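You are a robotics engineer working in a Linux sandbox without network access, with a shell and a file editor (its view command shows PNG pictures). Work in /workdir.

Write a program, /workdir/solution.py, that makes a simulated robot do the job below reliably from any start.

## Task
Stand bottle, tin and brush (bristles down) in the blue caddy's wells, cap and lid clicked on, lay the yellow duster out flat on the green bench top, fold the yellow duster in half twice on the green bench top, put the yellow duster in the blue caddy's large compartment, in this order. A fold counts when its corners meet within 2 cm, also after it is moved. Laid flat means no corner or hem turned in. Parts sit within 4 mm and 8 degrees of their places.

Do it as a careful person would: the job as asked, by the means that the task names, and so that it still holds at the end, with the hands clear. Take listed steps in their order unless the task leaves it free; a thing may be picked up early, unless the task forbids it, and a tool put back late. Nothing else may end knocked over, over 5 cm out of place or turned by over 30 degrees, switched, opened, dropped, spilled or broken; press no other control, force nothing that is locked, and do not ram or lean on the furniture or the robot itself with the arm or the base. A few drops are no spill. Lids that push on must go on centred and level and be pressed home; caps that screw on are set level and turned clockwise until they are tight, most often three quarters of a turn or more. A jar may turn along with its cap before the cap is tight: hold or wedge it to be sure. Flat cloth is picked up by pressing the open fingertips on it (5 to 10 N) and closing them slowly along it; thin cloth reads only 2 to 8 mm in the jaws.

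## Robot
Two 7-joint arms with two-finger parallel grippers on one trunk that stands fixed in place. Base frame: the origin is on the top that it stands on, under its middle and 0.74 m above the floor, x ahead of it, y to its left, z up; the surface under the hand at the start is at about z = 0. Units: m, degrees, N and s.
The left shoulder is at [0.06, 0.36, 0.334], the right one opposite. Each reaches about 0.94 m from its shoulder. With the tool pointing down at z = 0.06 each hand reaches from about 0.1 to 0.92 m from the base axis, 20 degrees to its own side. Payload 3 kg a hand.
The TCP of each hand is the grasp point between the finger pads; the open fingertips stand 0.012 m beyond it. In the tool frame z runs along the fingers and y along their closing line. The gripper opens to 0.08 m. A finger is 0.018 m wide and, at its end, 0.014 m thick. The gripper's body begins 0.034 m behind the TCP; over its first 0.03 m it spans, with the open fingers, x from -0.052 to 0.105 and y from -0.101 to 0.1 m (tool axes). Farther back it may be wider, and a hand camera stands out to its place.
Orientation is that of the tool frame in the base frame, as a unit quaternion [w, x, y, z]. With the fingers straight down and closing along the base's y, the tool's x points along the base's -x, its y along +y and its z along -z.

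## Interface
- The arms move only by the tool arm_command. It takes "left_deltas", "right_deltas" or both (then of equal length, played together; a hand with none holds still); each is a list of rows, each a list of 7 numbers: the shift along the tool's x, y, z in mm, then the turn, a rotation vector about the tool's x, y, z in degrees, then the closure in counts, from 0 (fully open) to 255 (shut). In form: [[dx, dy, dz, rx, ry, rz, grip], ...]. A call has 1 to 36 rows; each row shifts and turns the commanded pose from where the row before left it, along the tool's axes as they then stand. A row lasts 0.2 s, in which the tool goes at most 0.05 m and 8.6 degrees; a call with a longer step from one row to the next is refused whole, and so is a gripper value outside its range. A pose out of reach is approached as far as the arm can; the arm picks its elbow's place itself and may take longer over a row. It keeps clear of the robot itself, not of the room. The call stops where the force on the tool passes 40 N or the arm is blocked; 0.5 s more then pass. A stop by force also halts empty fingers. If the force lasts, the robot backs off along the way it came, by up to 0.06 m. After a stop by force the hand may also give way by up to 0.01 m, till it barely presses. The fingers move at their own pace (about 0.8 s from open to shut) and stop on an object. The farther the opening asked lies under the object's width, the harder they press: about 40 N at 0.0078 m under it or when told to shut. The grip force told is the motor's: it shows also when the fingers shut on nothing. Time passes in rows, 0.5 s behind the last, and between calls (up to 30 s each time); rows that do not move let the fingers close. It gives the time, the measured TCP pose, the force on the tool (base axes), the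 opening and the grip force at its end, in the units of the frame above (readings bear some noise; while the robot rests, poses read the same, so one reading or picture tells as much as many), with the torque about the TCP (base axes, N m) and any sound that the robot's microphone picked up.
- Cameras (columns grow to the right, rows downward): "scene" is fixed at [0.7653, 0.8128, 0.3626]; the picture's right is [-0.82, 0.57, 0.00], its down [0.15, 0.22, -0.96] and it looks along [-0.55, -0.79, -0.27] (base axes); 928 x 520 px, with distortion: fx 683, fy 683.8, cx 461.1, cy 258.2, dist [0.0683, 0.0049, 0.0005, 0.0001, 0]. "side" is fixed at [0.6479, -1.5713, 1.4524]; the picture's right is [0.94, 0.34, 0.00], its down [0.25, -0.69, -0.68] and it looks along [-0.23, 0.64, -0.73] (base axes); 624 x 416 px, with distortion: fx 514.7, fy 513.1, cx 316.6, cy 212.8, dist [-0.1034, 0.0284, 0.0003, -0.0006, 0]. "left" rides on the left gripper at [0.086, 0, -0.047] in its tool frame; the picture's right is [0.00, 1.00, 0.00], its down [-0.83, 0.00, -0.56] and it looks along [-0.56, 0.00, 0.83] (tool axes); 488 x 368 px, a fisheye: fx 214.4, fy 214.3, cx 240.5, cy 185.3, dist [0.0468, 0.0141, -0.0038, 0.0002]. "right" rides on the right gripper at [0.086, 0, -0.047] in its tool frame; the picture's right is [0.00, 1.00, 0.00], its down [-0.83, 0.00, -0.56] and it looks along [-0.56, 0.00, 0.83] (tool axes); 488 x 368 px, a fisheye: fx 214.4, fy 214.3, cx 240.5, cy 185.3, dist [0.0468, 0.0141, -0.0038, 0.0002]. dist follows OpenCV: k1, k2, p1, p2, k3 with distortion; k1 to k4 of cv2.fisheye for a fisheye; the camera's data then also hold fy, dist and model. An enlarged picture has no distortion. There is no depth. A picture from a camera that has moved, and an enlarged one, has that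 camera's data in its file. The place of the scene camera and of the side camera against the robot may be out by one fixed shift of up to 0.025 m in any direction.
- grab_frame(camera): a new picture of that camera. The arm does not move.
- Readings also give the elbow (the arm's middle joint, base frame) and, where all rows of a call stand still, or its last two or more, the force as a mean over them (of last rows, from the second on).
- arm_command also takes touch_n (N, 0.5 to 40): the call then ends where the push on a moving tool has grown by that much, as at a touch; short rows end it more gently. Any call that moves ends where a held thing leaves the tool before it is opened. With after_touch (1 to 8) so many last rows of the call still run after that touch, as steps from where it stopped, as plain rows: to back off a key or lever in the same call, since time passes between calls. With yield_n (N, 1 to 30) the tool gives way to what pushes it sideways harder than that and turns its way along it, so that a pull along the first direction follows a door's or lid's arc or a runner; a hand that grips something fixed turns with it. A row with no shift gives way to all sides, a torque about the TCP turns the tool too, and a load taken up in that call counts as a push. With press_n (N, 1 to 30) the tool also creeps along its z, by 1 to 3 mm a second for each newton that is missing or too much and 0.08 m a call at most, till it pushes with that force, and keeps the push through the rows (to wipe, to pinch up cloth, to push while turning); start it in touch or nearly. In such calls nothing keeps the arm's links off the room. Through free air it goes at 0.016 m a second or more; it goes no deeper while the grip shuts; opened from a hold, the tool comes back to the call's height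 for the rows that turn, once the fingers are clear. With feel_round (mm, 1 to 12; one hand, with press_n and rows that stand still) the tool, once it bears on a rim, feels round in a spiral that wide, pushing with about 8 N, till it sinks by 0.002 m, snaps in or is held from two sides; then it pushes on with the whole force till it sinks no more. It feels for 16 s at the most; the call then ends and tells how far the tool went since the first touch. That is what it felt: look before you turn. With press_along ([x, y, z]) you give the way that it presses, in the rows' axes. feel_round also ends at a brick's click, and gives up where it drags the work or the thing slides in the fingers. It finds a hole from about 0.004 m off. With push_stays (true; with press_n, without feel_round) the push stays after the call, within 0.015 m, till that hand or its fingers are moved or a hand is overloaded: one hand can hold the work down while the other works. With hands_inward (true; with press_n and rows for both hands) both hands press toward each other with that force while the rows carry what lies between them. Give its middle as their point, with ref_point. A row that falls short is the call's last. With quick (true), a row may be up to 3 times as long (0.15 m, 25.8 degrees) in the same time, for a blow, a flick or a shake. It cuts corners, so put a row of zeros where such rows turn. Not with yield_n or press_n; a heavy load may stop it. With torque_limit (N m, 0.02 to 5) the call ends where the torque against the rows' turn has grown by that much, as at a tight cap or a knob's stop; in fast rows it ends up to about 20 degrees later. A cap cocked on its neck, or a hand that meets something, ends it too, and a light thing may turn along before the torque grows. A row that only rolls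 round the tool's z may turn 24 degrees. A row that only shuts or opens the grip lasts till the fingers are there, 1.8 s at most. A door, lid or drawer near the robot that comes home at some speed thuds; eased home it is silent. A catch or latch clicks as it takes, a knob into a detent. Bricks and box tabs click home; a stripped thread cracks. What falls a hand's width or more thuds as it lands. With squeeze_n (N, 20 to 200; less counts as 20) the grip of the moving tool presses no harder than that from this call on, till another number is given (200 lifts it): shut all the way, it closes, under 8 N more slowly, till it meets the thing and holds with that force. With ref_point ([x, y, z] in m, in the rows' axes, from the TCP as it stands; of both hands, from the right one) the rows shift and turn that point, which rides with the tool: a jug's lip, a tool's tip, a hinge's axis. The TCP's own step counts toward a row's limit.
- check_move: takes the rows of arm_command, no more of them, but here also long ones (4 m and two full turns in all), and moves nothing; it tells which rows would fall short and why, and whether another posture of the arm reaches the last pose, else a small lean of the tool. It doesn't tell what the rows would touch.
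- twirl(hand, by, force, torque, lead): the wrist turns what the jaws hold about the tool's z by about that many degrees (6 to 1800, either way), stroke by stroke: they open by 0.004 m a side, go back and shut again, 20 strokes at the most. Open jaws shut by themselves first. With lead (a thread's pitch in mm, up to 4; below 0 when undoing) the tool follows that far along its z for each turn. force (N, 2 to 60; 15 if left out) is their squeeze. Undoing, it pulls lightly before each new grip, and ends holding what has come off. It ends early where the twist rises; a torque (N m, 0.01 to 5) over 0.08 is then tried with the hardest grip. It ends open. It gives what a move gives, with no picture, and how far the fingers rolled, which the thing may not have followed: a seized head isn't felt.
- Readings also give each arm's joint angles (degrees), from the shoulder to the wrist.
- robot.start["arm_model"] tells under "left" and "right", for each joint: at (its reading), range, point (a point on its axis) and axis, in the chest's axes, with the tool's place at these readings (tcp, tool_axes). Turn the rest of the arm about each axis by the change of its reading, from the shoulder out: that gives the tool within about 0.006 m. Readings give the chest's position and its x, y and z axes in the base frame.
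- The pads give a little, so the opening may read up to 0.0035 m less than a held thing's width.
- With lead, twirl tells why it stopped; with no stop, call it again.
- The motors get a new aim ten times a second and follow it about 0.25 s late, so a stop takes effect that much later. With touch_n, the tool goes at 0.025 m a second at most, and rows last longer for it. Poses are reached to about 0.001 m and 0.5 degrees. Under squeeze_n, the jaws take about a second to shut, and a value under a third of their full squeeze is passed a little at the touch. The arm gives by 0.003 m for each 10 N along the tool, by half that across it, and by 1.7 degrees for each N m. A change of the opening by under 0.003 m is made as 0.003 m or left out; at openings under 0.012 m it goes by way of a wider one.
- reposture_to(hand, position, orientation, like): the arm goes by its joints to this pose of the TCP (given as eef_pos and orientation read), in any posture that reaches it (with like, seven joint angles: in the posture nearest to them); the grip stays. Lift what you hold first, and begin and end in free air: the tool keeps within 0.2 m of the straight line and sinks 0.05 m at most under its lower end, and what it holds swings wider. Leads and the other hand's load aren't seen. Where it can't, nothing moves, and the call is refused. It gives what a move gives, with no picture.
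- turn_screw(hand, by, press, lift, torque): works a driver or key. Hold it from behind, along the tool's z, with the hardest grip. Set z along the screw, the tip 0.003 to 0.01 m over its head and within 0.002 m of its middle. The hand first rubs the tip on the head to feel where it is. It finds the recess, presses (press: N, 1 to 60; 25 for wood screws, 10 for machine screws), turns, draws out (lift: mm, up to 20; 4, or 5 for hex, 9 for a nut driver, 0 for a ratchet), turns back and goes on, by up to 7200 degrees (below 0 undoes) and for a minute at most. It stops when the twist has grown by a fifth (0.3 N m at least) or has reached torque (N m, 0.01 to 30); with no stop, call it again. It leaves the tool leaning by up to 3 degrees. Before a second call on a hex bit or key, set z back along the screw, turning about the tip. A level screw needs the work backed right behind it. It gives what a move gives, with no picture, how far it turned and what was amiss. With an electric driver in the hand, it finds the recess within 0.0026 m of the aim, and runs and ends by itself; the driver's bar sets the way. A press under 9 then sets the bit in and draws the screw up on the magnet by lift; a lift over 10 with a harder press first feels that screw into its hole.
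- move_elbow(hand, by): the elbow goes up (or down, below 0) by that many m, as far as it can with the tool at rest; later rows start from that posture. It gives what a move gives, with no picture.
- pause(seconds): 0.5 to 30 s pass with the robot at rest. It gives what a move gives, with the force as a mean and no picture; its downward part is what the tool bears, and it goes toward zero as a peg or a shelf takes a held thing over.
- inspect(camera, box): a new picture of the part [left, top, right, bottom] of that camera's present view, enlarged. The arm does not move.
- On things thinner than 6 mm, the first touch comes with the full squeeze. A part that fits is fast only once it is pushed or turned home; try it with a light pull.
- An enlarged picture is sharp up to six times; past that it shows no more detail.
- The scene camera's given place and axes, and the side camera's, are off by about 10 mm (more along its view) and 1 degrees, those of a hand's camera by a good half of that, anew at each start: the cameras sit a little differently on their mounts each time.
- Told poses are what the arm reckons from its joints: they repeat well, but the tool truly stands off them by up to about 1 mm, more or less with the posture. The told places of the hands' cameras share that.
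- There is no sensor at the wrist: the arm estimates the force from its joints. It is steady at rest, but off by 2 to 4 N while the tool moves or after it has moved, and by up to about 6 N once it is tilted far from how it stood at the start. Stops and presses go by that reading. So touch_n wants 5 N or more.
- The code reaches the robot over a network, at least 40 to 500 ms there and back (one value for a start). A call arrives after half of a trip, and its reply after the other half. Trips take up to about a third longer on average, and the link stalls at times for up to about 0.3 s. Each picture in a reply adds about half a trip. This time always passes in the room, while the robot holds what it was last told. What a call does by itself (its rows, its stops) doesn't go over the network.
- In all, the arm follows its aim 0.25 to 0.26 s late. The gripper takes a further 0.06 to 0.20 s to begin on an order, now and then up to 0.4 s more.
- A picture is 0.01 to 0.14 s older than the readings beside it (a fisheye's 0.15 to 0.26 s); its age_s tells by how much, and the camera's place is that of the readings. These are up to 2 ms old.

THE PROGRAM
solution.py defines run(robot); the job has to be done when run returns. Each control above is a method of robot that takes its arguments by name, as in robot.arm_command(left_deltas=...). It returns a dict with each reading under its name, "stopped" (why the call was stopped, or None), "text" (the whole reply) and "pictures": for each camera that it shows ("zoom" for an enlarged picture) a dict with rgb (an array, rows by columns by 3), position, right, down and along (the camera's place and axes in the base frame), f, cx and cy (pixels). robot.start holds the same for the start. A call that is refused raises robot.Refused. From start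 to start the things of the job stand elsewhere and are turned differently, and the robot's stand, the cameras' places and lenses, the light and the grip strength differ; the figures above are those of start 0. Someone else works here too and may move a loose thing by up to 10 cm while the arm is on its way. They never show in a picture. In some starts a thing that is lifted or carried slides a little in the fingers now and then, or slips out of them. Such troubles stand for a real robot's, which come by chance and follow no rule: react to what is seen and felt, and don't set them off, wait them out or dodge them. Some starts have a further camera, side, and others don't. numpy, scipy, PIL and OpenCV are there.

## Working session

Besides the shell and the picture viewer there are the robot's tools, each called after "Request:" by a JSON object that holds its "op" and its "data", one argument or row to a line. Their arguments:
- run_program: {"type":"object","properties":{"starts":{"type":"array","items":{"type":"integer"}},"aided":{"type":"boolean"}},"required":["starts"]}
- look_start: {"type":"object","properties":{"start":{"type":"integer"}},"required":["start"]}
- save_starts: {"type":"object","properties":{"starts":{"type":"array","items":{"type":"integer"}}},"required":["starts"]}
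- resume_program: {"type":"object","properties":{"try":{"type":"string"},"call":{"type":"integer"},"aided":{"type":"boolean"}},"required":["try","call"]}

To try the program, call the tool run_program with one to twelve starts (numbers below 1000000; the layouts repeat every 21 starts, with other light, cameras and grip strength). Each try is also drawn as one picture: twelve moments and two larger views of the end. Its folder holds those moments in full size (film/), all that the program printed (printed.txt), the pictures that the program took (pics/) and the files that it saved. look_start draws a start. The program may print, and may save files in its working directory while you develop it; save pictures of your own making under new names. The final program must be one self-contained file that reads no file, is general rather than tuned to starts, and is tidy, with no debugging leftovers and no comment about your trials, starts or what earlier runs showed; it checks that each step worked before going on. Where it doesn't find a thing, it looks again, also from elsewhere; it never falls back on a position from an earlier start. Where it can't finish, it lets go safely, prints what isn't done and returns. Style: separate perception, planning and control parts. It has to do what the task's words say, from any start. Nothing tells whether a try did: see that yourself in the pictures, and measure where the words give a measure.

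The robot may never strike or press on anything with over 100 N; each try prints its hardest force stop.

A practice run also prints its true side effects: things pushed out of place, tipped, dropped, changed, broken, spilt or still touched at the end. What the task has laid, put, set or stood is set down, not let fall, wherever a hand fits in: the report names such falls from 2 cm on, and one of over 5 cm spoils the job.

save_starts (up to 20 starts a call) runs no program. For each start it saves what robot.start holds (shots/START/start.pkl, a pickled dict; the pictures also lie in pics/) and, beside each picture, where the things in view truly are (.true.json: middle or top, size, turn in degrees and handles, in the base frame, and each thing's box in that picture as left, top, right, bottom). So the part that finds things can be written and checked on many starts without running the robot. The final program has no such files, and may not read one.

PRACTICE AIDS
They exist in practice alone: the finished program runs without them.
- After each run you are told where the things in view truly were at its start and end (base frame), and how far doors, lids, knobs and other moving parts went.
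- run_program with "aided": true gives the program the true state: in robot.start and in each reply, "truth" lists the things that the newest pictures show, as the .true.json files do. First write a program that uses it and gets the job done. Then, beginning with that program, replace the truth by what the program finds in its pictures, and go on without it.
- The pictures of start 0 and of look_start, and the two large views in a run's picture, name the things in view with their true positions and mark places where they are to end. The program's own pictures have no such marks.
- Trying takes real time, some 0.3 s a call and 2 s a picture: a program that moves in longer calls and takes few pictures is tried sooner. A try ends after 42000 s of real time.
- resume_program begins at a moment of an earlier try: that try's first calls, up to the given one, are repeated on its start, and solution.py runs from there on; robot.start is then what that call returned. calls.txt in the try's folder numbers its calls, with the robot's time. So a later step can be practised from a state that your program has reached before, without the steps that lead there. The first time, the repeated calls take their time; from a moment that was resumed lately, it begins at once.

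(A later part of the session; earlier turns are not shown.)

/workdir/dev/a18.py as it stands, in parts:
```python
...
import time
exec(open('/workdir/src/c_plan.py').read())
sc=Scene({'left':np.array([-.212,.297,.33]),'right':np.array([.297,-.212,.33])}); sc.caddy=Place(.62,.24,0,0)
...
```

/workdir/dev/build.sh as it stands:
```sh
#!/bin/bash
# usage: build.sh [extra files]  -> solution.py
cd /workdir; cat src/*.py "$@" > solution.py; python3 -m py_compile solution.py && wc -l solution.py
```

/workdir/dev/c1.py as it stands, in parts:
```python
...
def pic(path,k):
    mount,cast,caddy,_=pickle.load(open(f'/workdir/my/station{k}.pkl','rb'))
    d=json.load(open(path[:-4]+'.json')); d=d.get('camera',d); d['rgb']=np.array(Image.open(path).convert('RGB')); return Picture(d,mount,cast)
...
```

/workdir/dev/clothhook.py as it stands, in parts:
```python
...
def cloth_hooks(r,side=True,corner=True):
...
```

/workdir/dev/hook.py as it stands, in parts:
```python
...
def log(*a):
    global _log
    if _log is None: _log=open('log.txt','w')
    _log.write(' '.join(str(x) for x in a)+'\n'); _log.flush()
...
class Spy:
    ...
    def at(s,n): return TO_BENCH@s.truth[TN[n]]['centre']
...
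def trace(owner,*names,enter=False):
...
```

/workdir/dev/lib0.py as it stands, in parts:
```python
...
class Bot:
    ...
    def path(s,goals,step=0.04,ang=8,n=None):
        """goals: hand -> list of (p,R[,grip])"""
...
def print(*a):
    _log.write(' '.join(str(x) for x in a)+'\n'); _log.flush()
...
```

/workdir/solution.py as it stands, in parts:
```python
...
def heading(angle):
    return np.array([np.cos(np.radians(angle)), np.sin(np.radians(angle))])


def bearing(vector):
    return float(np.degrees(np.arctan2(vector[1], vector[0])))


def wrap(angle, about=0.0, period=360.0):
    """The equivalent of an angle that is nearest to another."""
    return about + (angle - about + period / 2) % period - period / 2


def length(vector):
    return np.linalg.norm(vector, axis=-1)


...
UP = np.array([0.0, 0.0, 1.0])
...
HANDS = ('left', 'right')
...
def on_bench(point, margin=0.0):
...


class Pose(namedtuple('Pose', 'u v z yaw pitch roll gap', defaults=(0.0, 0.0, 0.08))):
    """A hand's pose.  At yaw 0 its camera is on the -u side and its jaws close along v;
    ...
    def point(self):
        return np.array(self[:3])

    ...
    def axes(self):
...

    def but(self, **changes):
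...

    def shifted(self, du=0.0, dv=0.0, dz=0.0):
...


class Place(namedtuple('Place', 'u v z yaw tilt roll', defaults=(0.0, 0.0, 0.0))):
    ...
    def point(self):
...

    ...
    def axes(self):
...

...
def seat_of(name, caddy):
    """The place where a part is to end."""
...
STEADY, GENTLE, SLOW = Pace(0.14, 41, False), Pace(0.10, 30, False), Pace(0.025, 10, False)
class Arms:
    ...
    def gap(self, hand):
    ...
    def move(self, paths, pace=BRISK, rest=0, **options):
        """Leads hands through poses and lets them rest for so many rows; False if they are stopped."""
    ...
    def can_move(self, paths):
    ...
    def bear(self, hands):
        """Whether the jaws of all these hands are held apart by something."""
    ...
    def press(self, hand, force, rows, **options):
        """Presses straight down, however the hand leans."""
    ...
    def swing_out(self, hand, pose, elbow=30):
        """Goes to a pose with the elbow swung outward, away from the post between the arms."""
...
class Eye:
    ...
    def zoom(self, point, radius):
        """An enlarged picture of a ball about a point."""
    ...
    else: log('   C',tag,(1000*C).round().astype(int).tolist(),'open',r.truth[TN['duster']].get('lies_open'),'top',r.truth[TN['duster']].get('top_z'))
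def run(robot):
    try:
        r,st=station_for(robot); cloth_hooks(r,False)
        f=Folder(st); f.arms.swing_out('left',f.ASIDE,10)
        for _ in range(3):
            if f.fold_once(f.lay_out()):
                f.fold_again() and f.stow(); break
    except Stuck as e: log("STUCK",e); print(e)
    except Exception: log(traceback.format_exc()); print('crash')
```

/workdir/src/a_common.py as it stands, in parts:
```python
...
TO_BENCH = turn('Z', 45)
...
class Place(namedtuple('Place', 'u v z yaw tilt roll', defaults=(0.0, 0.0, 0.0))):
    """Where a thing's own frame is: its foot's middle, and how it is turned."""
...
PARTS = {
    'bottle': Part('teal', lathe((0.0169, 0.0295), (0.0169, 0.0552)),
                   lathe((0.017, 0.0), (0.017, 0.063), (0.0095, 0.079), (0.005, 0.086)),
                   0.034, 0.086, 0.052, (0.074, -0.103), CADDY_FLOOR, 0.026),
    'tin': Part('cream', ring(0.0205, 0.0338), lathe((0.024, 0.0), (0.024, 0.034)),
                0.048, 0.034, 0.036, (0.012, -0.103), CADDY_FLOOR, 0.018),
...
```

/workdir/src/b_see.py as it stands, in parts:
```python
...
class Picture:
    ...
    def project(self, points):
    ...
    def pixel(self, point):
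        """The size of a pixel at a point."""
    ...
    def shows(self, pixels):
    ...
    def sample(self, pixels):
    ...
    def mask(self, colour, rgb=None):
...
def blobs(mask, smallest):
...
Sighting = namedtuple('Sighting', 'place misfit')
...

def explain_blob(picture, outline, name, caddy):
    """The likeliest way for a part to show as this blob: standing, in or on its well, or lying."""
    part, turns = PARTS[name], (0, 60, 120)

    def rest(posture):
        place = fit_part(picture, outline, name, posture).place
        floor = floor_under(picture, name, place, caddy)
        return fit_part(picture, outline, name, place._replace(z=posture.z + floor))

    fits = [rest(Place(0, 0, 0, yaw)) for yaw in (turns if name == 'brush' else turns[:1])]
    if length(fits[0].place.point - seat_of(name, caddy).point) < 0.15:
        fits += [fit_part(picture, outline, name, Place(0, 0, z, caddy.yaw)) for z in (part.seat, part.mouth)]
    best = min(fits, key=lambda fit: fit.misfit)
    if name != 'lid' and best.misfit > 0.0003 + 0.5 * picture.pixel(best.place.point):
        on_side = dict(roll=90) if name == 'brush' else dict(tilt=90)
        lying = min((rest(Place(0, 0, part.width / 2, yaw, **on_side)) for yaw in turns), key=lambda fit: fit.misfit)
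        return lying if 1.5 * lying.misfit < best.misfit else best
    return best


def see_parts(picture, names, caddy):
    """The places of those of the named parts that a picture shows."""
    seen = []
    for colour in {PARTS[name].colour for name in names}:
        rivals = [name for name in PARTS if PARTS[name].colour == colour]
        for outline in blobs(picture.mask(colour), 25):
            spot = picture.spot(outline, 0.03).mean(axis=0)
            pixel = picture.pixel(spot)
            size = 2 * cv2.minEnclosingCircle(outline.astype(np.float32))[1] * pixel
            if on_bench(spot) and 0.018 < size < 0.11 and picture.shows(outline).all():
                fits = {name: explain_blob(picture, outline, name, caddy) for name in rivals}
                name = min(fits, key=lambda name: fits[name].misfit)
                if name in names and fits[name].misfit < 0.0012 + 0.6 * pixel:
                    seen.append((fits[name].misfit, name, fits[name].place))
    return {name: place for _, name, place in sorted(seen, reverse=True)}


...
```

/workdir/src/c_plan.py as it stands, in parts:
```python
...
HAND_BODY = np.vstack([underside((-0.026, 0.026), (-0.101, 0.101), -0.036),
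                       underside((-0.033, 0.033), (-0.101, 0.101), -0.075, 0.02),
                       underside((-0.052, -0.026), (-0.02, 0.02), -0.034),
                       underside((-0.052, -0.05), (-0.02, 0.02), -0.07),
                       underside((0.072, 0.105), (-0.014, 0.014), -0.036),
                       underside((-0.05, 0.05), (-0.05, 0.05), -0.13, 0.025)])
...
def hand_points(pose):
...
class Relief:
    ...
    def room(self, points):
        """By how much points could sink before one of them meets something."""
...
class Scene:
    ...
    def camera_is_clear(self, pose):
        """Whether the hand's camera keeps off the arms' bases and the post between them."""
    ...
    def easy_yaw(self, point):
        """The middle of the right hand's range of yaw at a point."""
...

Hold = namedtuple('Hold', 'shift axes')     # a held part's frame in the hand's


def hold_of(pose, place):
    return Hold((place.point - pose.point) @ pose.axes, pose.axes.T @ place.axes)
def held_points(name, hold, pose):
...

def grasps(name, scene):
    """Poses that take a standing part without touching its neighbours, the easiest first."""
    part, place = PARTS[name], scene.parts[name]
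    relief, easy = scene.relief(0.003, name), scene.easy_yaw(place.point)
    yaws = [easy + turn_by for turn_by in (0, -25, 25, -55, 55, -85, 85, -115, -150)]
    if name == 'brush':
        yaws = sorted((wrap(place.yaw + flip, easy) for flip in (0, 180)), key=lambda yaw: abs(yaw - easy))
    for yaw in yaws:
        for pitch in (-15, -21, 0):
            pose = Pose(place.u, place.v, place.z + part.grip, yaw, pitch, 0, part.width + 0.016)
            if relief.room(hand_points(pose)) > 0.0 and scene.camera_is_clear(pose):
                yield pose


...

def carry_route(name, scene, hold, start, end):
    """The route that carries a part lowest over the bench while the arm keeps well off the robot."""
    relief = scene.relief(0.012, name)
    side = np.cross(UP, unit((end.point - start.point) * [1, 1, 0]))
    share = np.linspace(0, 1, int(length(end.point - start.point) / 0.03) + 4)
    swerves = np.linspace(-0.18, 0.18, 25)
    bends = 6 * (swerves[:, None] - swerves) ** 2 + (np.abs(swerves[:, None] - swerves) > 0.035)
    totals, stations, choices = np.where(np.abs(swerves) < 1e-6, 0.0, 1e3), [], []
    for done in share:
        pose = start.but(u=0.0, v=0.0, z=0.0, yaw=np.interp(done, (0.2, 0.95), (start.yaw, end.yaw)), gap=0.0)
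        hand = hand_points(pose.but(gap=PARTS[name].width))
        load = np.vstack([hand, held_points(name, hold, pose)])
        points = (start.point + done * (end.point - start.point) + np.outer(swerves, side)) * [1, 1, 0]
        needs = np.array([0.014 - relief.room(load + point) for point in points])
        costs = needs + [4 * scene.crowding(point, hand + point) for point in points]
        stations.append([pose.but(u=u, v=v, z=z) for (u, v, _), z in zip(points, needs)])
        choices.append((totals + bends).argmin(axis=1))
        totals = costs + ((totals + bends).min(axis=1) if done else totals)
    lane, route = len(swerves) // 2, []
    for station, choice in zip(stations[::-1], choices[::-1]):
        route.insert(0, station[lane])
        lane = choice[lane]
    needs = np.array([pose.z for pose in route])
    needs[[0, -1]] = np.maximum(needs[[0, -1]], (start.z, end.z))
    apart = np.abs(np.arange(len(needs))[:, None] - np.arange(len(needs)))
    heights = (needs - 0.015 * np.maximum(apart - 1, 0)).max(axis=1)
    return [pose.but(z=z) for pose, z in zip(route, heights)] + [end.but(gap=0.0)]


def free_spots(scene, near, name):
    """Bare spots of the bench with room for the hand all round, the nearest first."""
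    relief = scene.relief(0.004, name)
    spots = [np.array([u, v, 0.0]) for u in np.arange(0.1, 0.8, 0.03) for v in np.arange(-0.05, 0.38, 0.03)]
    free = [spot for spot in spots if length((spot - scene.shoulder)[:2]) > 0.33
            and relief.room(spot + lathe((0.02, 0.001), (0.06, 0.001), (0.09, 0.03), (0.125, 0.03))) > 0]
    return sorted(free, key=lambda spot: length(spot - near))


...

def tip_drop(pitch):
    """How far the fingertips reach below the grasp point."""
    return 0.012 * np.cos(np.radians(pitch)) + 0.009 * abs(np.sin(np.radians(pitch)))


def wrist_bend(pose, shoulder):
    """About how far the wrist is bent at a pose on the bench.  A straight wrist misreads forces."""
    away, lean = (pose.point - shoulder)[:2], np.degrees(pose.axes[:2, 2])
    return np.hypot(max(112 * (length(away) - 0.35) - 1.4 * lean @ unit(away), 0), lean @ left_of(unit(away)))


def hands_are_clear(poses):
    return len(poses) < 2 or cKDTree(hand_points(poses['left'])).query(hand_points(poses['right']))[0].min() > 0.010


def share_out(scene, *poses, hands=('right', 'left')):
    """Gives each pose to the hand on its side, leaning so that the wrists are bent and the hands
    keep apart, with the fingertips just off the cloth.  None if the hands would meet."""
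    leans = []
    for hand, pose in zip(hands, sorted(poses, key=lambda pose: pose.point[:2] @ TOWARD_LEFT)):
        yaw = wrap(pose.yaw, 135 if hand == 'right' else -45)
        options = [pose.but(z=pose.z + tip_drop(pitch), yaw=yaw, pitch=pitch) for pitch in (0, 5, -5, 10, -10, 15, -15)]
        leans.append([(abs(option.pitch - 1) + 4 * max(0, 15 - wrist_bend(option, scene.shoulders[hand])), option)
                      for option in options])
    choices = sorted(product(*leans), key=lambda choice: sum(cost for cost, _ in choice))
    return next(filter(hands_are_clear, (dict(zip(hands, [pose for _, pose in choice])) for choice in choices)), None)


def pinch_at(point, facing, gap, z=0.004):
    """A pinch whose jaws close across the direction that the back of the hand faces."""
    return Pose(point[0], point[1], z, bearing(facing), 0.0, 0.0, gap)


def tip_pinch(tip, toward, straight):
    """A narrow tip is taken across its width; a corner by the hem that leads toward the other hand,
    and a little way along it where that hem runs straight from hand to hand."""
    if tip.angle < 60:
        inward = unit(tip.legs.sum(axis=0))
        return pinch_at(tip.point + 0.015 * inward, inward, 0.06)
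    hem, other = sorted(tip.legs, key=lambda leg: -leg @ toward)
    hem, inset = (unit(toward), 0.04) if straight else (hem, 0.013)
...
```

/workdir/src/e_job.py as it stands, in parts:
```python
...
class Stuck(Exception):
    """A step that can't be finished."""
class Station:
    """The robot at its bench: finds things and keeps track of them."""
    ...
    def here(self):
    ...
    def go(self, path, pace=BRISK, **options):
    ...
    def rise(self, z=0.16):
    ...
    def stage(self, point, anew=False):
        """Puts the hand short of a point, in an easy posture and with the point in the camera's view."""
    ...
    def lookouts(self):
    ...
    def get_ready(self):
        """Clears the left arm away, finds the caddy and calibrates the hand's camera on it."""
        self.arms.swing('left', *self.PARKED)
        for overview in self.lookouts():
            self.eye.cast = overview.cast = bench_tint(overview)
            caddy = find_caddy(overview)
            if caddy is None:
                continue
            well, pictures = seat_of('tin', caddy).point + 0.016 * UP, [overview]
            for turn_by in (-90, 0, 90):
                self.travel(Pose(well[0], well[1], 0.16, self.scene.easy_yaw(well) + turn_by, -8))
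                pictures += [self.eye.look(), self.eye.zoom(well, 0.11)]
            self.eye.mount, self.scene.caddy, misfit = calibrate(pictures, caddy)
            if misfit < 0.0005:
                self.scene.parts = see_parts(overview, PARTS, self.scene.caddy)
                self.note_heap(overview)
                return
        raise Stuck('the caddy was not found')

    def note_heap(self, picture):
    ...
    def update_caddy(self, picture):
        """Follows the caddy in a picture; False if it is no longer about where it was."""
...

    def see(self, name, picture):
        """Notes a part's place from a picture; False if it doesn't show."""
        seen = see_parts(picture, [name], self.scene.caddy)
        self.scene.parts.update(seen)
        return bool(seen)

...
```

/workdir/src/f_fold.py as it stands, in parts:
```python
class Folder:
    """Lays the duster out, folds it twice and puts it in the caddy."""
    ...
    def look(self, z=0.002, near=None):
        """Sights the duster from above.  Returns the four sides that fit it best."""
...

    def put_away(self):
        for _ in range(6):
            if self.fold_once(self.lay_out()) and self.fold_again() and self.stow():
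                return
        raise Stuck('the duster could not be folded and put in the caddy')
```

```bash
cd /workdir && ls runs/028_start3 runs/028_start3/pics 2>/dev/null | head; ls my/station*.pkl; cat > dev/r1.py <<'E'
import sys; sys.path.insert(0,'/workdir/dev')
from c1 import *
R=TO_BENCH
def truth(k):
    T={}
    for f in glob.glob(f'/workdir/shots/{k%21}/pics/*.true.json'):
        d=json.load(open(f)); d=d if isinstance(d,list) else d.get('things',d)
        for t in d: T[t['name']]=t
    return {n:R@T[tn]['centre'] for n,tn in {'bottle':'spray bottle','cap':'teal cap','tin':'polish tin','lid':'red lid','brush':'grille brush'}.items()}
if __name__=='__main__':
  ims=[]
  for run in ['057_start10','057_start11','060_start12','060_start13','068_start14','068_start15','072_start16','072_start17']:
    k=int(run.split('start')[1]); fs=sorted(f for f in glob.glob(f'runs/{run}/pics/*right.png') if '/000_' not in f)
    f=[f for f in fs][2] if 0 else None
    caddy=Place(*pickle.load(open(f'my/station{k}.pkl','rb'))[2])
    for f in fs[:4]:
        p=pic(f,k)
        if abs(p.origin[2]-.42)<.03: break
    T=truth(k); S=see_parts(p,PARTS,caddy)
    print(run,f[-14:],{n:(np.round(1000*(S[n].point-T[n])[:2]).astype(int).tolist(),S[n].tilt+S[n].roll) if n in S else None for n in PARTS})
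    c=p.project(np.array([-.06,.24,.03])).astype(int); im=p.rgb[max(c[1]-60,0):c[1]+60,max(c[0]-50,0):c[0]+50].astype(np.uint8); ims.append(cv2.resize(im,(300,360),interpolation=cv2.INTER_CUBIC))
  Image.fromarray(np.vstack([np.hstack(ims[:4]),np.hstack(ims[4:])])).save('my/m1.png')
E
python3 dev/r1.py
```

```text
runs/028_start3:
calls.txt
film.png
log.txt
printed.txt
solution.py
my/station10.pkl
my/station11.pkl
my/station12.pkl
my/station13.pkl
my/station14.pkl
my/station15.pkl
my/station16.pkl
my/station17.pkl
my/station5.pkl
my/station6.pkl
my/station8.pkl
my/station9.pkl
057_start10 /003_right.png {'bottle': None, 'tin': None, 'brush': ([1, -1], 0.0), 'cap': ([-4, -1], 0.0), 'lid': ([-2, 0], 0.0)}
057_start11 /004_right.png {'bottle': None, 'tin': ([3, 0], 0.0), 'brush': ([5, -2], 0.0), 'cap': ([0, -2], 0.0), 'lid': ([1, -1], 0.0)}
060_start12 /004_right.png {'bottle': None, 'tin': None, 'brush': ([-6, 0], 0.0), 'cap': ([-2, -2], 0.0), 'lid': ([-2, -2], 0.0)}
060_start13 /004_right.png {'bottle': None, 'tin': ([-48, 0], 90.0), 'brush': ([1, -4], 0.0), 'cap': ([-3, -5], 0.0), 'lid': ([-4, -4], 0.0)}
068_start14 /003_right.png {'bottle': None, 'tin': ([1, 0], 0.0), 'brush': ([3, -3], 0.0), 'cap': ([-4, -1], 0.0), 'lid': ([-1, -1], 0.0)}
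068_start15 /004_right.png {'bottle': None, 'tin': None, 'brush': ([5, -1], 0.0), 'cap': ([-1, 1], 0.0), 'lid': ([0, 1], 0.0)}
072_start16 /003_right.png {'bottle': ([2, -1], 0.0), 'tin': ([-47, 2], 90.0), 'brush': ([2, -2], 0.0), 'cap': ([-2, -1], 0.0), 'lid': ([-1, -1], 0.0)}
072_start17 /003_right.png {'bottle': ([2, -2], 0.0), 'tin': ([-1, 0], 0.0), 'brush': ([3, -2], 0.0), 'cap': ([-2, 0], 0.0), 'lid': ([-1, -1], 0.0)}
```

View /workdir/my/m1.png

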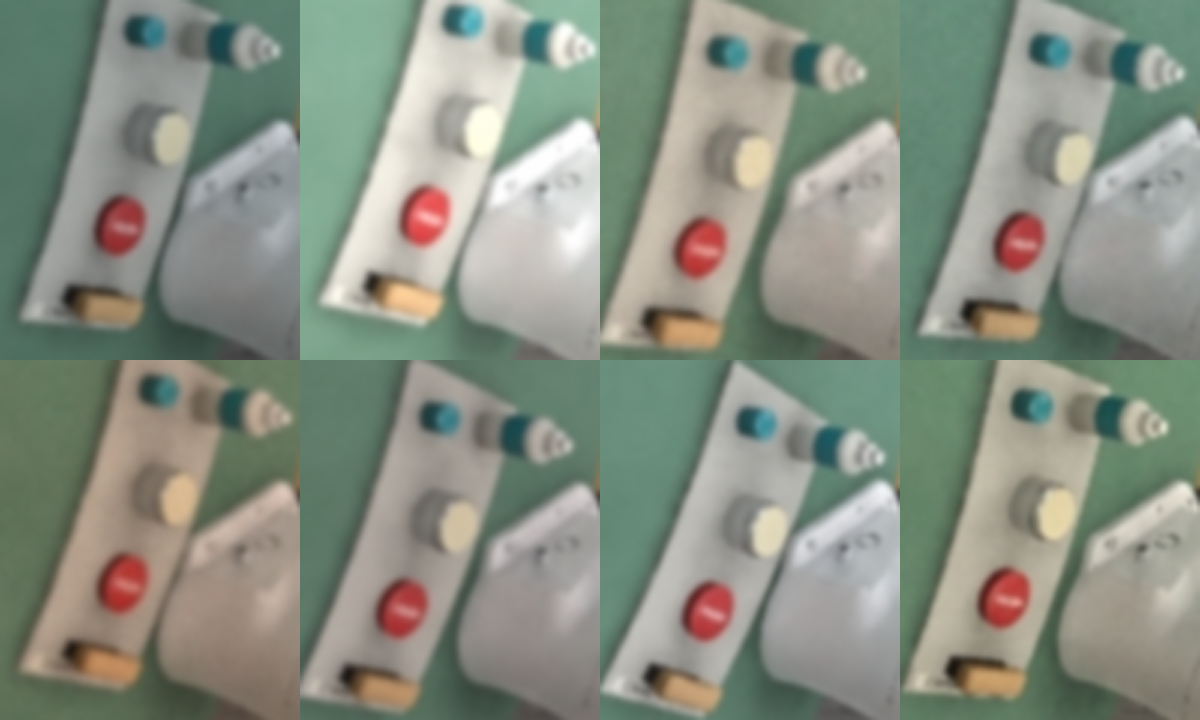

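```bash
cd /workdir && grep -n -A12 ">> pick (., lid" runs/028_start4/log.txt | head -24 | cut -c1-150; for r in 025_start0 025_start4 026_start0 026_start3 027_start4; do echo == $r; grep -n "left the tool\|tilt [1-9][0-9]\|thud" runs/$r/log.txt runs/$r/printed.txt | head -5 | cut -c1-200; done; grep -B8 -A6 "bottle.*tilt 9" runs/025_start4/log.txt | head -30 | cut -c1-170
```

```text
209:>> pick (., lid, (-0.0682, 0.3078, 0.0240, 170.0524, -21, 0, 0.0660))
210-  #91 t140.1 w680 r [-0.068   0.3072  0.0241] [170.  -20.9   0.2] F [ 1. -1.  0.] gap 0.0662 gf 0 q [ 45  48  31 114 -23  12 -38]
211-  #92 t141.7 w690 r [-0.0682  0.3083  0.0355] [170.3 -21.2  -0.3] F [3. 0. 4.] gap 0.0 gf 16 q [ 43  47  33 115 -22  14 -39]
212-      T lid [-0.0686  0.3175  0.014 ] yaw 128.0 tilt 0
213-  #93 t144.0 w705 r [-0.0687  0.3077  0.1599] [170.3 -21.1  -0.1] F [-0.  1. -2.] gap 0.0625 gf 0 q [ 32  34  47 119 -16  25 -41]
214-      T lid [-0.0686  0.3203  0.014 ] yaw 128.0 tilt 0
215-<< pick  False
216-  #94 grab_frame
217-   = see_parts [] {lid:(-0.0677, 0.3201, 0.0080, 0, 0.0000, 0.0000)}
218->> approach (., lid)
219-  #95 grab_frame
220-   = see_parts [] {lid:(-0.0677, 0.3200, 0.0080, 0, 0.0000, 0.0000)}
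221-  #96 check ok
--
226:>> pick (., lid, (-0.0680, 0.3198, 0.0240, 169.4158, -15, 0, 0.0660))
227-  #99 t147.9 w728 r [-0.0677  0.32    0.0236] [169.8 -14.8   0.3] F [-0. -0.  2.] gap 0.0664 gf 0 q [ 48  48  29 110 -27  20 -33]
228-  #100 t149.5 w736 r [-0.068   0.3196  0.0367] [169.1 -15.1  -0.3] F [ 1.  0. -2.] gap 0.0493 gf 20 q [ 47  47  30 110 -26  21 -34]
229-      T lid [-0.0693  0.3196  0.027 ] yaw 128.0 tilt 1
230-<< pick  True
231->> seat (., lid, (-0.0680, 0.3198, 0.0240, 169.4158, -15, 0, 0.0660))
232->> carry (., lid, (-0.0680, 0.3198, 0.0240, 169.4158, -15, 0, 0.0660), (0.6334, 0.1363, 0.0300, 0.4781, 0.0000, 0.0000), 0.0600)
233-  #101 check ok
234-  #102 t157.9 w781 r [0.4371 0.0723 0.028 ] [ 77.  -15.   -0.3] F [1. 1. 2.] gap 0.0493 gf 19 q [ 17  22  -6 172 -16 -29  -5]
235-      T lid [0.437  0.0735 0.017 ] yaw 39.0 tilt 2
== 025_start0
== 025_start4
runs/025_start4/log.txt:7:STOP stopped in row 4 (right hand): the held thing left the tool; the commanded pose is now the
runs/025_start4/log.txt:44:STOP stopped in row 4 (right hand): the held thing left the tool; the commanded pose is now the
== 026_start0
runs/026_start0/log.txt:170:      T lid [0.6357 0.1365 0.042 ] yaw -40.0 tilt 10
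== 026_start3
runs/026_start3/log.txt:150:      T brush [-0.0467  0.3394  0.026 ] yaw 133.0 tilt 41
runs/026_start3/log.txt:155:      T brush [-0.0467  0.3267  0.019 ] yaw 133.0 tilt 90
== 027_start4
runs/027_start4/log.txt:388:     STOP stopped in row 36 (right hand): the held thing left the tool; the commanded pose is now the measured
```

```bash
cd /workdir && head -12 runs/025_start4/log.txt | cut -c1-200; sed -n 40,48p runs/025_start4/log.txt | cut -c1-200; echo; sed -n 143,157p runs/026_start3/log.txt | cut -c1-170; echo; sed -n 380,392p runs/027_start4/log.txt | cut -c1-170
```

```text
spray bottle t 13.9 w59 r [-0.1095  0.1444  0.1328] [175.1 -14.8  -0.1] F [0.5, -0.7, -1.1] gap 0.0629 gf 0.0 q [ 34  27  54 136 -32  20 -18]
     spray bottle (array([-0.1096,  0.145 ,  0.051 ]), 133.0, 0, [0.008, 0.094])
down t 15.7 w66 r [-0.1094  0.1452  0.065 ] [175.  -14.9  -0.4] F [-0.8, -2.1, 0.6] gap 0.0629 gf 0.1 q [ 46  35  39 132 -44  13 -10]
shut t 16.9 w73 r [-0.1095  0.1451  0.0653] [175.  -14.9  -0.4] F [-0.7, -2.7, 1.2] gap 0.0328 gf 19.9 q [ 46  35  39 132 -44  13 -10]
up t 18.2 w80 r [-0.1091  0.1452  0.0955] [175.1 -14.9  -0.2] F [0.4, -1.7, -1.7] gap 0.0328 gf 19.8 q [ 41  32  46 134 -40  16 -13]
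     spray bottle (array([-0.1096,  0.145 ,  0.081 ]), 133.0, 1, [0.038, 0.125])
STOP stopped in row 4 (right hand): the held thing left the tool; the commanded pose is now the
over t 27.4 w117 r [0.6943 0.1377 0.0971] [175.1 -15.   -0.2] F [-0.5, 0.5, 0.1] gap 0.0 gf 15.7 q [ -68   49   63  120  -42   55 -109]
     spray bottle (array([-0.111 ,  0.1902,  0.025 ]), -161.0, 90, [0.001, 0.049])
in -0.0024 t 30.2 w129 r [0.694  0.138  0.0546] [175.1 -15.   -0.2] F [1.4, -1.3, 1.1] gap 0.0 gf 15.8 q [ -64   52   58  119  -45   52 -108]
     spray bottle (array([-0.111 ,  0.1902,  0.025 ]), -161.0, 90, [0.001, 0.049])
    left spray bottle (array([-0.111 ,  0.1902,  0.025 ]), -161.0, 90, [0.001, 0.049])
down t 90.3 w428 r [-0.0389  0.1533  0.0517] [175.  -15.4   4.9] F [0.5, -3.0, 5.3] gap 0.0554 gf 0.0 q [ -62  -27  158  136   78   14 -107]
shut t 91.9 w448 r [-0.0385  0.1529  0.0497] [174.7 -15.4   3.6] F [0.3, -2.5, 0.4] gap 0.0048 gf 20.3 q [ -63  -27  157  136   77   15 -106]
up t 93.3 w461 r [-0.039   0.152   0.0801] [174.9 -15.9   4. ] F [-1.4, -1.8, -5.4] gap 0.0062 gf 19.8 q [ -57  -22  151  139   72   16 -100]
     teal cap (array([-0.0382,  0.1527,  0.02  ]), 133.0, 0, [0.008, 0.031])
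STOP stopped in row 4 (right hand): the held thing left the tool; the commanded pose is now the
over t 102.3 w511 r [0.6937 0.1357 0.1199] [175.4 -15.6   4.4] F [-1.6, 2.2, -0.7] gap 0.0 gf 15.9 q [ -56   30   49  126  -12   44 -130]
     teal cap (array([-0.0382,  0.1527,  0.02  ]), 133.0, 0, [0.008, 0.031])
in 0.0637 t 104.9 w526 r [0.6937 0.1372 0.0817] [175.4 -15.6   4.4] F [-0.5, -1.8, 1.4] gap 0.0 gf 16.0 q [ -52   34   44  125  -16   40 -128]
     teal cap (array([-0.0382,  0.1527,  0.02  ]), 133.0, 0, [0.008, 0.031])

refined None
  #75 t111.1 w476 swing r [0.0702 0.2798 0.1699] [175.2 -14.8   0.2] F [-0. -0.  0.] gap 0.06 gf 0 q [ 13  18  54 134  -3  28 -63]
  #76 t112.9 w481 r [-0.0514  0.2795  0.0659] [175.  -15.2  -0.1] F [ 0. -0.  0.] gap 0.0798 gf 0 q [ 44  38  33 121 -20  19 -42]
  #77 inspect
seen lid ((-0.0533, 0.2806, 0.0080, 0.0000, 0.0000, 0.0000), 0.0006) [-2.3738  0.5459]
  #78 t115.8 w494 r [-0.048   0.2805  0.0395] [174.7 -14.8   0. ] F [-1. -0. -0.] gap 0.0486 gf 22 q [ 46  41  30 120 -22  17 -41]
      T lid [-0.0516  0.2807  0.025 ] yaw 134.0 tilt 1
      T brush [-0.0467  0.3394  0.026 ] yaw 133.0 tilt 41
  #79 inspect
in hand lid [ -3.6062   0.2121 -14.5   ]
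  #80 t123.1 w524 r [0.632  0.1392 0.0774] [  0.3 -14.7   0.1] F [ 0. -0. -1.] gap 0.0486 gf 22 q [ 41  22 -34 146   2   7  52]
      T lid [0.6357 0.1393 0.062 ] yaw -40.0 tilt 0
      T brush [-0.0467  0.3267  0.019 ] yaw 133.0 tilt 90
  #81 inspect
refined (0.6176, 0.2400, 0.0001, 0.6659, 0.0000, 0.0000)

  #200 t169.2 w1020 r [-0.0678  0.3082  0.0237] [170.1 -21.1   0.2] F [1. 1. 0.] gap 0.0664 gf 0 q [ 45  48  31 114 -22  12 -39]
  #201 t170.8 w1029 r [-0.0685  0.3078  0.0366] [170.1 -20.9  -0.1] F [ 0. -1. -2.] gap 0.0493 gf 20 q [ 44  47  32 115 -22  13 -39]
      T lid [-0.0672  0.3076  0.026 ] yaw 133.0 tilt 0
<< pick  True
>> seat (., lid, (-0.0683, 0.3080, 0.0240, 170.0548, -21, 0, 0.0660))
>> carry (., lid, (-0.0683, 0.3080, 0.0240, 170.0548, -21, 0, 0.0660), (0.6325, 0.1377, 0.0300, 0.3661, 0.0000, 0.0000), 0.0600)
  #202 check ok
  #203 t180.6 w1106 r [0.433  0.0336 0.0369] [170.1 -21.1  -0.3] F [ 1. -1. -2.] gap 0.0128 gf 0 q [  47   11  -30  163   63   29 -169]
     STOP stopped in row 36 (right hand): the held thing left the tool; the commanded pose is now the measured
      T lid [0.4066 0.0233 0.006 ] yaw 138.0 tilt 0
<< carry  None
  #204 t182.9 w1122 r [0.4328 0.0339 0.1596] [169.9 -20.9  -0.4] F [ 2. -1. -1.] gap 0.0623 gf 0 q [  31  -24  -26  171   12   42 -127]
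<< seat  False
```

```bash
cd /workdir && cp -r src src_bak_072 && python3 - <<'E'
import re
def sub(f,a,b):
    s=open(f).read(); assert s.count(a)==1,(f,a[:60],s.count(a)); open(f,'w').write(s.replace(a,b))
def between(f,a,b,new):
    s=open(f).read(); i=s.index(a); j=s.index(b,i) if b else len(s); open(f,'w').write(s[:i]+new+s[j:])
B,C,E='src/b_see.py','src/c_plan.py','src/e_job.py'
# perception
sub(B,'''        return lying if 1.5 * lying.misfit < best.misfit else best
    return best
''','''        if 1.5 * lying.misfit < best.misfit:
            return Sighting(right_way_round(picture, name, lying.place), lying.misfit)
    return best


def patches(picture, colour):
    """The outlines and the rough places of the blobs of a colour that are about the size of a part."""
    for outline in blobs(picture.mask(colour), 12):
        spot = picture.spot(outline, 0.03).mean(axis=0)
        size = 2 * cv2.minEnclosingCircle(outline.astype(np.float32))[1] * picture.pixel(spot)
        if on_bench(spot) and 0.012 < size < 0.13:
            yield outline, spot
''')
sub(B,'''def explain_blob(''','''def right_way_round(picture, name, place):
    """Of the two ways for a part to lie with its coloured patch in one place, that in which it hides the bench."""
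    part = PARTS[name]
    body = part.hull + 0.15 * (part.hull.mean(axis=0) - part.hull)
    u, v, _ = 2 * place.carry(part.patch).mean(axis=0) - place.point
    return min(place, place._replace(u=u, v=v, yaw=place.yaw + 180),
               key=lambda at: picture.mask('green', picture.sample(picture.project(at.carry(body))[None])).sum())


def explain_blob(''')
between(B,'''        for outline in blobs(picture.mask(colour), 25):''','''    return {name: place for _''','''        for outline, spot in patches(picture, colour):
            if picture.shows(outline).all() and np.ptp(outline, axis=0).max() * picture.pixel(spot) > 0.016:
                fits = {name: explain_blob(picture, outline, name, caddy) for name in rivals}
                name = min(fits, key=lambda name: fits[name].misfit)
                if name in names and fits[name].misfit < 0.0012 + 0.6 * picture.pixel(spot):
                    seen.append((fits[name].misfit, name, fits[name].place))
''')
# planning
between(C,'def grasps(','def carry_route(','''def tip_drop(pitch):
    """How far the fingertips reach below the grasp point."""
    return 0.012 * np.cos(np.radians(pitch)) + 0.009 * abs(np.sin(np.radians(pitch)))


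def grasp_of(name, place, yaw, pitch):
    """The pose, with about that yaw, that takes a part.  One that lies is taken near its top, across its axis."""
    part = PARTS[name]
    if place.upright:
        yaw = wrap(place.yaw, yaw, 180) if name == 'brush' else yaw
        return Pose(place.u, place.v, place.z + part.grip, yaw, pitch, 0, part.width + PLAY)
    u, v, z = place.carry([0, 0, min(part.grip + 0.006, part.height - 0.005)])
    width = np.ptp(part.hull[:, 0])
    return Pose(u, v, max(z, z - part.width / 2 + tip_drop(pitch)) + 0.002,
                wrap(bearing(place.axes[:, 2]), yaw, 360 if pitch == RIGHTING else 180), pitch, 0, width + PLAY)


def grasps(name, scene):
    """Poses that take a part without touching its neighbours, the easiest first.  Where a part
    lies on the bare bench, the hand leans over its top, so that it can stand it up."""
    place, relief = scene.parts[name], scene.relief(0.003, name)
    easy = scene.easy_yaw(place.point)
    round_part = place.upright and name != 'brush'
    turns = (0, -25, 25, -55, 55, -85, 85, -115, -150) if round_part else (0, 90, -90)
    options = [(easy + turn_by, pitch) for turn_by in turns for pitch in (-15, -21, 0)]
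    if not place.upright and place.z < PARTS[name].width / 2 + 0.001:
        options.insert(0, (easy, RIGHTING))
    for pose in dict.fromkeys(grasp_of(name, place, yaw, pitch) for yaw, pitch in options):
        if relief.room(hand_points(pose)) > 0.0 and scene.camera_is_clear(pose):
            yield pose


def settings(name, scene, grasp, target):
    """Poses that set a part, taken at `grasp`, down at a target; those with the least turning first.
    A lying part is stood up as far as the hand can lean, or else laid where it can be stood up next."""
    place, easy = scene.parts[name], scene.easy_yaw(target.point)
    hold = hold_of(grasp, place)

    def setting(yaw, pitch):
        pose = Pose(0.0, 0.0, 0.0, yaw, pitch, 0.0, grasp.gap - 0.004)
        return pose.shifted(*(target.point - pose.axes @ hold.shift)[:2], target.z - held_points(name, hold, pose)[:, 2].min())

    yaws, pitch = [grasp.yaw] + [wrap(target.yaw + yaw, easy) for yaw in range(0, 360, 15)], grasp.pitch
    if pitch == RIGHTING:
        pitch = next(pitch for pitch in range(RIGHTING - 90, 0) if hand_points(setting(0, pitch))[:len(HAND_BODY), 2].min() > 0.005)
    elif not place.upright:
        yaws = [easy + 45, easy - 135]
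    elif name == 'brush':
        yaws = [wrap(grasp.yaw - place.yaw + target.yaw + flip, easy) for flip in (0, 180)]
    relief = scene.relief(0.006, name)
    return sorted((setting(yaw, pitch) for yaw in yaws if abs(yaw - easy) < 140),
                  key=lambda pose: abs(pose.yaw - grasp.yaw)
                  - 1e5 * min(0.0, relief.room(hand_points(pose)[:len(HAND_BODY)]) - 0.009))


''')
sub(C,'''def tip_drop(pitch):
    """How far the fingertips reach below the grasp point."""
    return 0.012 * np.cos(np.radians(pitch)) + 0.009 * abs(np.sin(np.radians(pitch)))


def wrist_bend''','def wrist_bend')
sub(C,'''Hold = namedtuple('Hold', 'shift axes')     # a held part's frame in the hand's
''','''Hold = namedtuple('Hold', 'shift axes')     # a held part's frame in the hand's
PLAY = 0.016                                # by how much the jaws open wider than a part
RIGHTING = 45                               # the hand's pitch when it takes a part to stand it up
''')
sub(C,'''        pose = start.but(u=0.0, v=0.0, z=0.0, yaw=np.interp(done, (0.2, 0.95), (start.yaw, end.yaw)), gap=0.0)
        hand = hand_points(pose.but(gap=PARTS[name].width))
''','''        yaw, pitch = (np.interp(done, (0.2, 0.95), ends) for ends in ((start.yaw, end.yaw), (start.pitch, end.pitch)))
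        pose = Pose(0.0, 0.0, 0.0, yaw, pitch, 0.0, 0.0)
        hand = hand_points(pose.but(gap=end.gap - 0.012))
''')
sub(C,'''def free_spots(''','''def thumb_on(name, seat, setting):
    """The pose that rests the shut fingertips on the middle of a seated part."""
    pose = setting.but(gap=0.0)
    tip = pose.axes @ (-0.009 * np.sign(pose.pitch), 0, 0.012)
    return pose.shifted(*seat.carry([0, 0, PARTS[name].height]) - tip - pose.point)


def free_spots(''')
# job
sub(E,'''                self.scene.parts = see_parts(overview, PARTS, self.scene.caddy)
                self.note_heap(overview)
''','''                self.note_heap(overview)
''')
between(E,'    def see(self, name, picture):',None,'''    def see(self, names, point, radius=0.07):
        """Notes the places of those of the named parts that show about a point, and returns them."""
        seen = see_parts(self.eye.zoom(point, radius), names, self.scene.caddy)
        self.scene.parts.update(seen)
        return seen

    def survey(self, names, picture):
        """Notes the places of the named parts, taking a close look at each patch of their colours in a picture."""
        seen = {}
        for colour in dict.fromkeys(PARTS[name].colour for name in names):
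            for _, spot in patches(picture, colour):
                wanted = [name for name in names if name not in seen]
                if any(PARTS[name].colour == colour for name in wanted):
                    seen.update(self.see(wanted, spot))
        return seen

    def search(self, name, others):
        """Looks for a part, first from where the hand is and then all over the bench."""
        for picture in chain([self.eye.look()], self.lookouts()):
            self.update_caddy(picture)
            if name in self.survey([name, *others], picture):
                return
        raise Stuck(f'the {name} was not found')

    def clear_hands(self):
        """Sets down whatever the hands hold and lifts them clear."""
        for hand in HANDS:
            if self.arms.aim[hand].gap < 0.01 and self.arms.bear([hand]):
                self.arms.move({hand: self.arms.pose(hand).but(z=0.012)}, SLOW, touch_n=8)
            pose = self.arms.pose(hand).but(gap=min(0.08, self.arms.gap(hand) + PLAY))
            if pose.z < 0.15:
                self.arms.move({hand: [pose, pose.but(z=0.16)]})


class Packer:
    """Stands the parts in the caddy and clicks the cap and the lid on."""

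    def __init__(self, station):
        self.station, self.arms, self.eye, self.scene = station, station.arms, station.eye, station.scene
        self.go = station.go
        self.loose = list(PARTS)

    def pack(self, name):
        for _ in range(8):
            if name not in self.scene.parts:
                self.station.search(name, self.loose)
            grasp = self.approach(name)
            if not (grasp and self.pick(name, grasp)):
                continue
            if not self.scene.parts[name].upright:
                self.put_by(name, grasp)
            elif self.seat(name, grasp) and self.is_seated(name):
                return self.loose.remove(name)
        raise Stuck(f'the {name} could not be put in its place')

    def hover(self, name, grasp):
        top = self.scene.parts[name].carry(PARTS[name].hull)[:, 2].max()
        return grasp.but(z=top + 0.045)

    def approach(self, name):
        """Brings the hand over a part and sights it from there.  Returns the grasp, or None."""
        for attempt in range(3):
            self.station.stage(self.scene.parts[name].point, anew=attempt == 1)
            self.station.survey(self.loose, self.eye.look())
            grasp = next((grasp for grasp in islice(grasps(name, self.scene), 6 * (attempt + 1)) if self.arms.can_move(
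                {'right': [grasp.but(z=0.15), self.hover(name, grasp), grasp]})), None)
            if grasp is None:
                continue
            before, hover = self.scene.parts[name], self.hover(name, grasp)
            self.go([hover.but(z=max(hover.z + 0.02, 0.12)), hover], rest=1)
            if not self.station.see([name], grasp.point - 0.01 * UP):
                break
            place = self.scene.parts[name]
            aim = grasp_of(name, place, grasp.yaw, grasp.pitch)
            if place.upright == before.upright and length(aim.point - grasp.point) < 0.02 and abs(aim.yaw - grasp.yaw) < 25:
                return aim
        del self.scene.parts[name]
        self.station.rise()
        return None

    def holds(self, grasp):
        return -0.005 < self.arms.gap('right') - (grasp.gap - PLAY) < 0.003

    def pick(self, name, grasp):
        shut = grasp.but(gap=0.0)
        if (self.go([grasp.but(z=self.station.here.z), grasp], STEADY)
                and self.go([shut, shut.shifted(dz=0.012)], STEADY) and self.holds(grasp)):
            return True
        return self.give_up(name)

    def give_up(self, name):
        """Leaves a part to be looked for and taken afresh."""
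        self.station.clear_hands()
        self.scene.parts.pop(name, None)
        return False

    def carry(self, name, grasp, target, height):
        """Carries the held part until its foot is at a height over a target.  Returns the pose that sets it there."""
        hold = hold_of(grasp, self.scene.parts[name])
        options = settings(name, self.scene, grasp, target)[:3]
        for lift in (0.0, 0.04, 0.1):
            for setting in options:
                above = setting.shifted(dz=height - target.z)
                route = carry_route(name, self.scene, hold, self.station.here, above)
                route = [pose.shifted(dz=lift) for pose in route[:-1]] + route[-1:]
                if self.arms.can_move({'right': route + [setting]}):
                    return setting if self.go(route, STEADY, rest=1) and self.holds(grasp) else None
        return None

    def seat(self, name, grasp):
        """Carries the held part to its seat, puts it in and lets go."""
        part, seat = PARTS[name], seat_of(name, self.scene.caddy)
        setting = self.carry(name, grasp, seat, part.mouth + 0.022)
        for nudge in (0.0, 0.0025, -0.0025):
            if setting is None or not self.holds(grasp):
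                break
            self.station.update_caddy(self.eye.look())
            before, seat = seat, seat_of(name, self.scene.caddy)
            setting = setting.shifted(*seat.point - before.point).but(yaw=setting.yaw + seat.yaw - before.yaw)
            aim = setting.shifted(*nudge * heading(setting.yaw)).but(gap=0.0)
            self.arms.sounds = ''
            self.go([aim.but(z=self.station.here.z), aim.shifted(dz=part.mouth - part.seat + 0.008)], STEADY)
            self.go(aim.shifted(dz=-0.004), SLOW, touch_n=8)
            for force in (15, 28) if part.host else ():
                if 'snap' not in self.arms.sounds and self.station.here.z < aim.z + 0.014:
                    self.arms.press('right', force, 5)
            if self.station.here.z < aim.z + 0.009:
                self.scene.parts[name] = seat
                opened = self.station.here.but(gap=setting.gap)
                self.go([opened, opened.but(z=0.16)], rest=1)
                return not part.host or self.press_home(name, seat, setting)
            self.go(aim.shifted(dz=part.mouth - part.seat + 0.022), rest=1)
        return self.put_by(name, grasp)

    def press_home(self, name, seat, setting):
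        """Presses on a cap or a lid that has not clicked yet.  Returns whether it has."""
        thumb = thumb_on(name, seat, setting)
        for depth in (0.012, 0.016):
            if 'snap' not in self.arms.sounds:
                self.go([thumb.but(z=0.16), thumb.shifted(dz=0.008)], STEADY)
                self.go(thumb.shifted(dz=-depth), SLOW, rest=2)
                self.go(thumb.but(z=0.16), rest=1)
        return 'snap' in self.arms.sounds

    def put_by(self, name, grasp):
        """Sets the held part on the bare bench, to be taken afresh."""
        for spot in free_spots(self.scene, self.station.here.point, name)[:30:10]:
            setting = self.holds(grasp) and self.carry(name, grasp, Place(*spot, self.scene.caddy.yaw), 0.012)
            if setting:
                self.go(setting.but(gap=0.0).shifted(dz=-0.003), SLOW, touch_n=6)
                self.go(self.station.here.but(gap=setting.gap))
                break
        return self.give_up(name)

    def is_seated(self, name):
        """Looks whether a part stands where it belongs.  A click tells more than the picture does."""
        self.station.update_caddy(self.eye.look())
        seat = seat_of(name, self.scene.caddy)
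        del self.scene.parts[name]
        if not (self.station.see([name], seat.point + 0.03 * UP) or self.station.survey([name], self.eye.look())):
            self.station.search(name, ())
        place = self.scene.parts[name]
        return place.upright and length(place.point - seat.point) < (0.02 if PARTS[name].host else 0.004)


''')
open('src/g_run.py','w').write('''

def run(robot):
    station = Station(robot)
    undone = [f'put the {name} in its place' for name in PARTS] + ['lay out, fold and stow the duster']
    try:
        station.get_ready()
        packer = Packer(station)
        for name in PARTS:
            packer.pack(name)
            del undone[0]
        Folder(station).put_away()
    except (Stuck, robot.Refused) as reason:
        station.clear_hands()
        print(f'Stopped, since {reason}. Not done: {"; ".join(undone)}.')
''')
sub('src/f_fold.py','''    def put_away(self):
''','''    def put_away(self):
        self.arms.swing_out('left', self.ASIDE, 10)
''')
E
cat > dev/x31.py <<'E'
_run=run
def run(robot):
    "whole job, traced; the cloth is done even where a part is stuck"
    r=Spy(robot); G=globals()
    trace(G,'see_parts','track_caddy','calibrate'); trace(Packer,'pack','approach','pick','seat','carry','put_by','is_seated','press_home',enter=True)
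    cloth_hooks(r,False,False)
    gr=Station.get_ready
    def gr2(st):
        gr(st); pickle.dump((st.eye.mount,st.eye.cast,tuple(st.scene.caddy),{k:v for k,v in robot.start.items() if k!='truth'}),open('/workdir/my/station%d.pkl'%r.k,'wb'))
    Station.get_ready=gr2
    if RIGID_ONLY: Folder.put_away=lambda s:None
    try: _run(r)
    except Exception: log(traceback.format_exc()); print('crash')
E
echo "RIGID_ONLY=True" > dev/f1.py; echo "RIGID_ONLY=False" > dev/f0.py
cat > dev/rs.sh <<'E'
#!/bin/bash
# rigid summary
cd /workdir; for r in "$@"; do for d in runs/${r}*; do echo == $d $(tail -3 $d/calls.txt | head -1 | cut -c1-40); grep -E "^>> (pack|put_by|press_home)|^<< (pack|seat|pick|approach|is_seated|carry|press_home).*(False)$|^<< (approach|carry) +None|STUCK|STOP|heard|REFUSED|Error|tilt ([1-9][0-9])|fall short" $d/log.txt | grep -v "changed by as much" | sed -e 's/(\., //; s/, (.*//' | cut -c1-100 | tr '\n' '|' ; echo; head -3 $d/printed.txt | cut -c1-200; done; done
E
bash dev/build.sh dev/hook.py dev/clothhook.py dev/f1.py dev/x31.py; python3 -m pyflakes solution.py 2>&1 | head
```

```text
1725 solution.py
python3.13: No module named pyflakes
```

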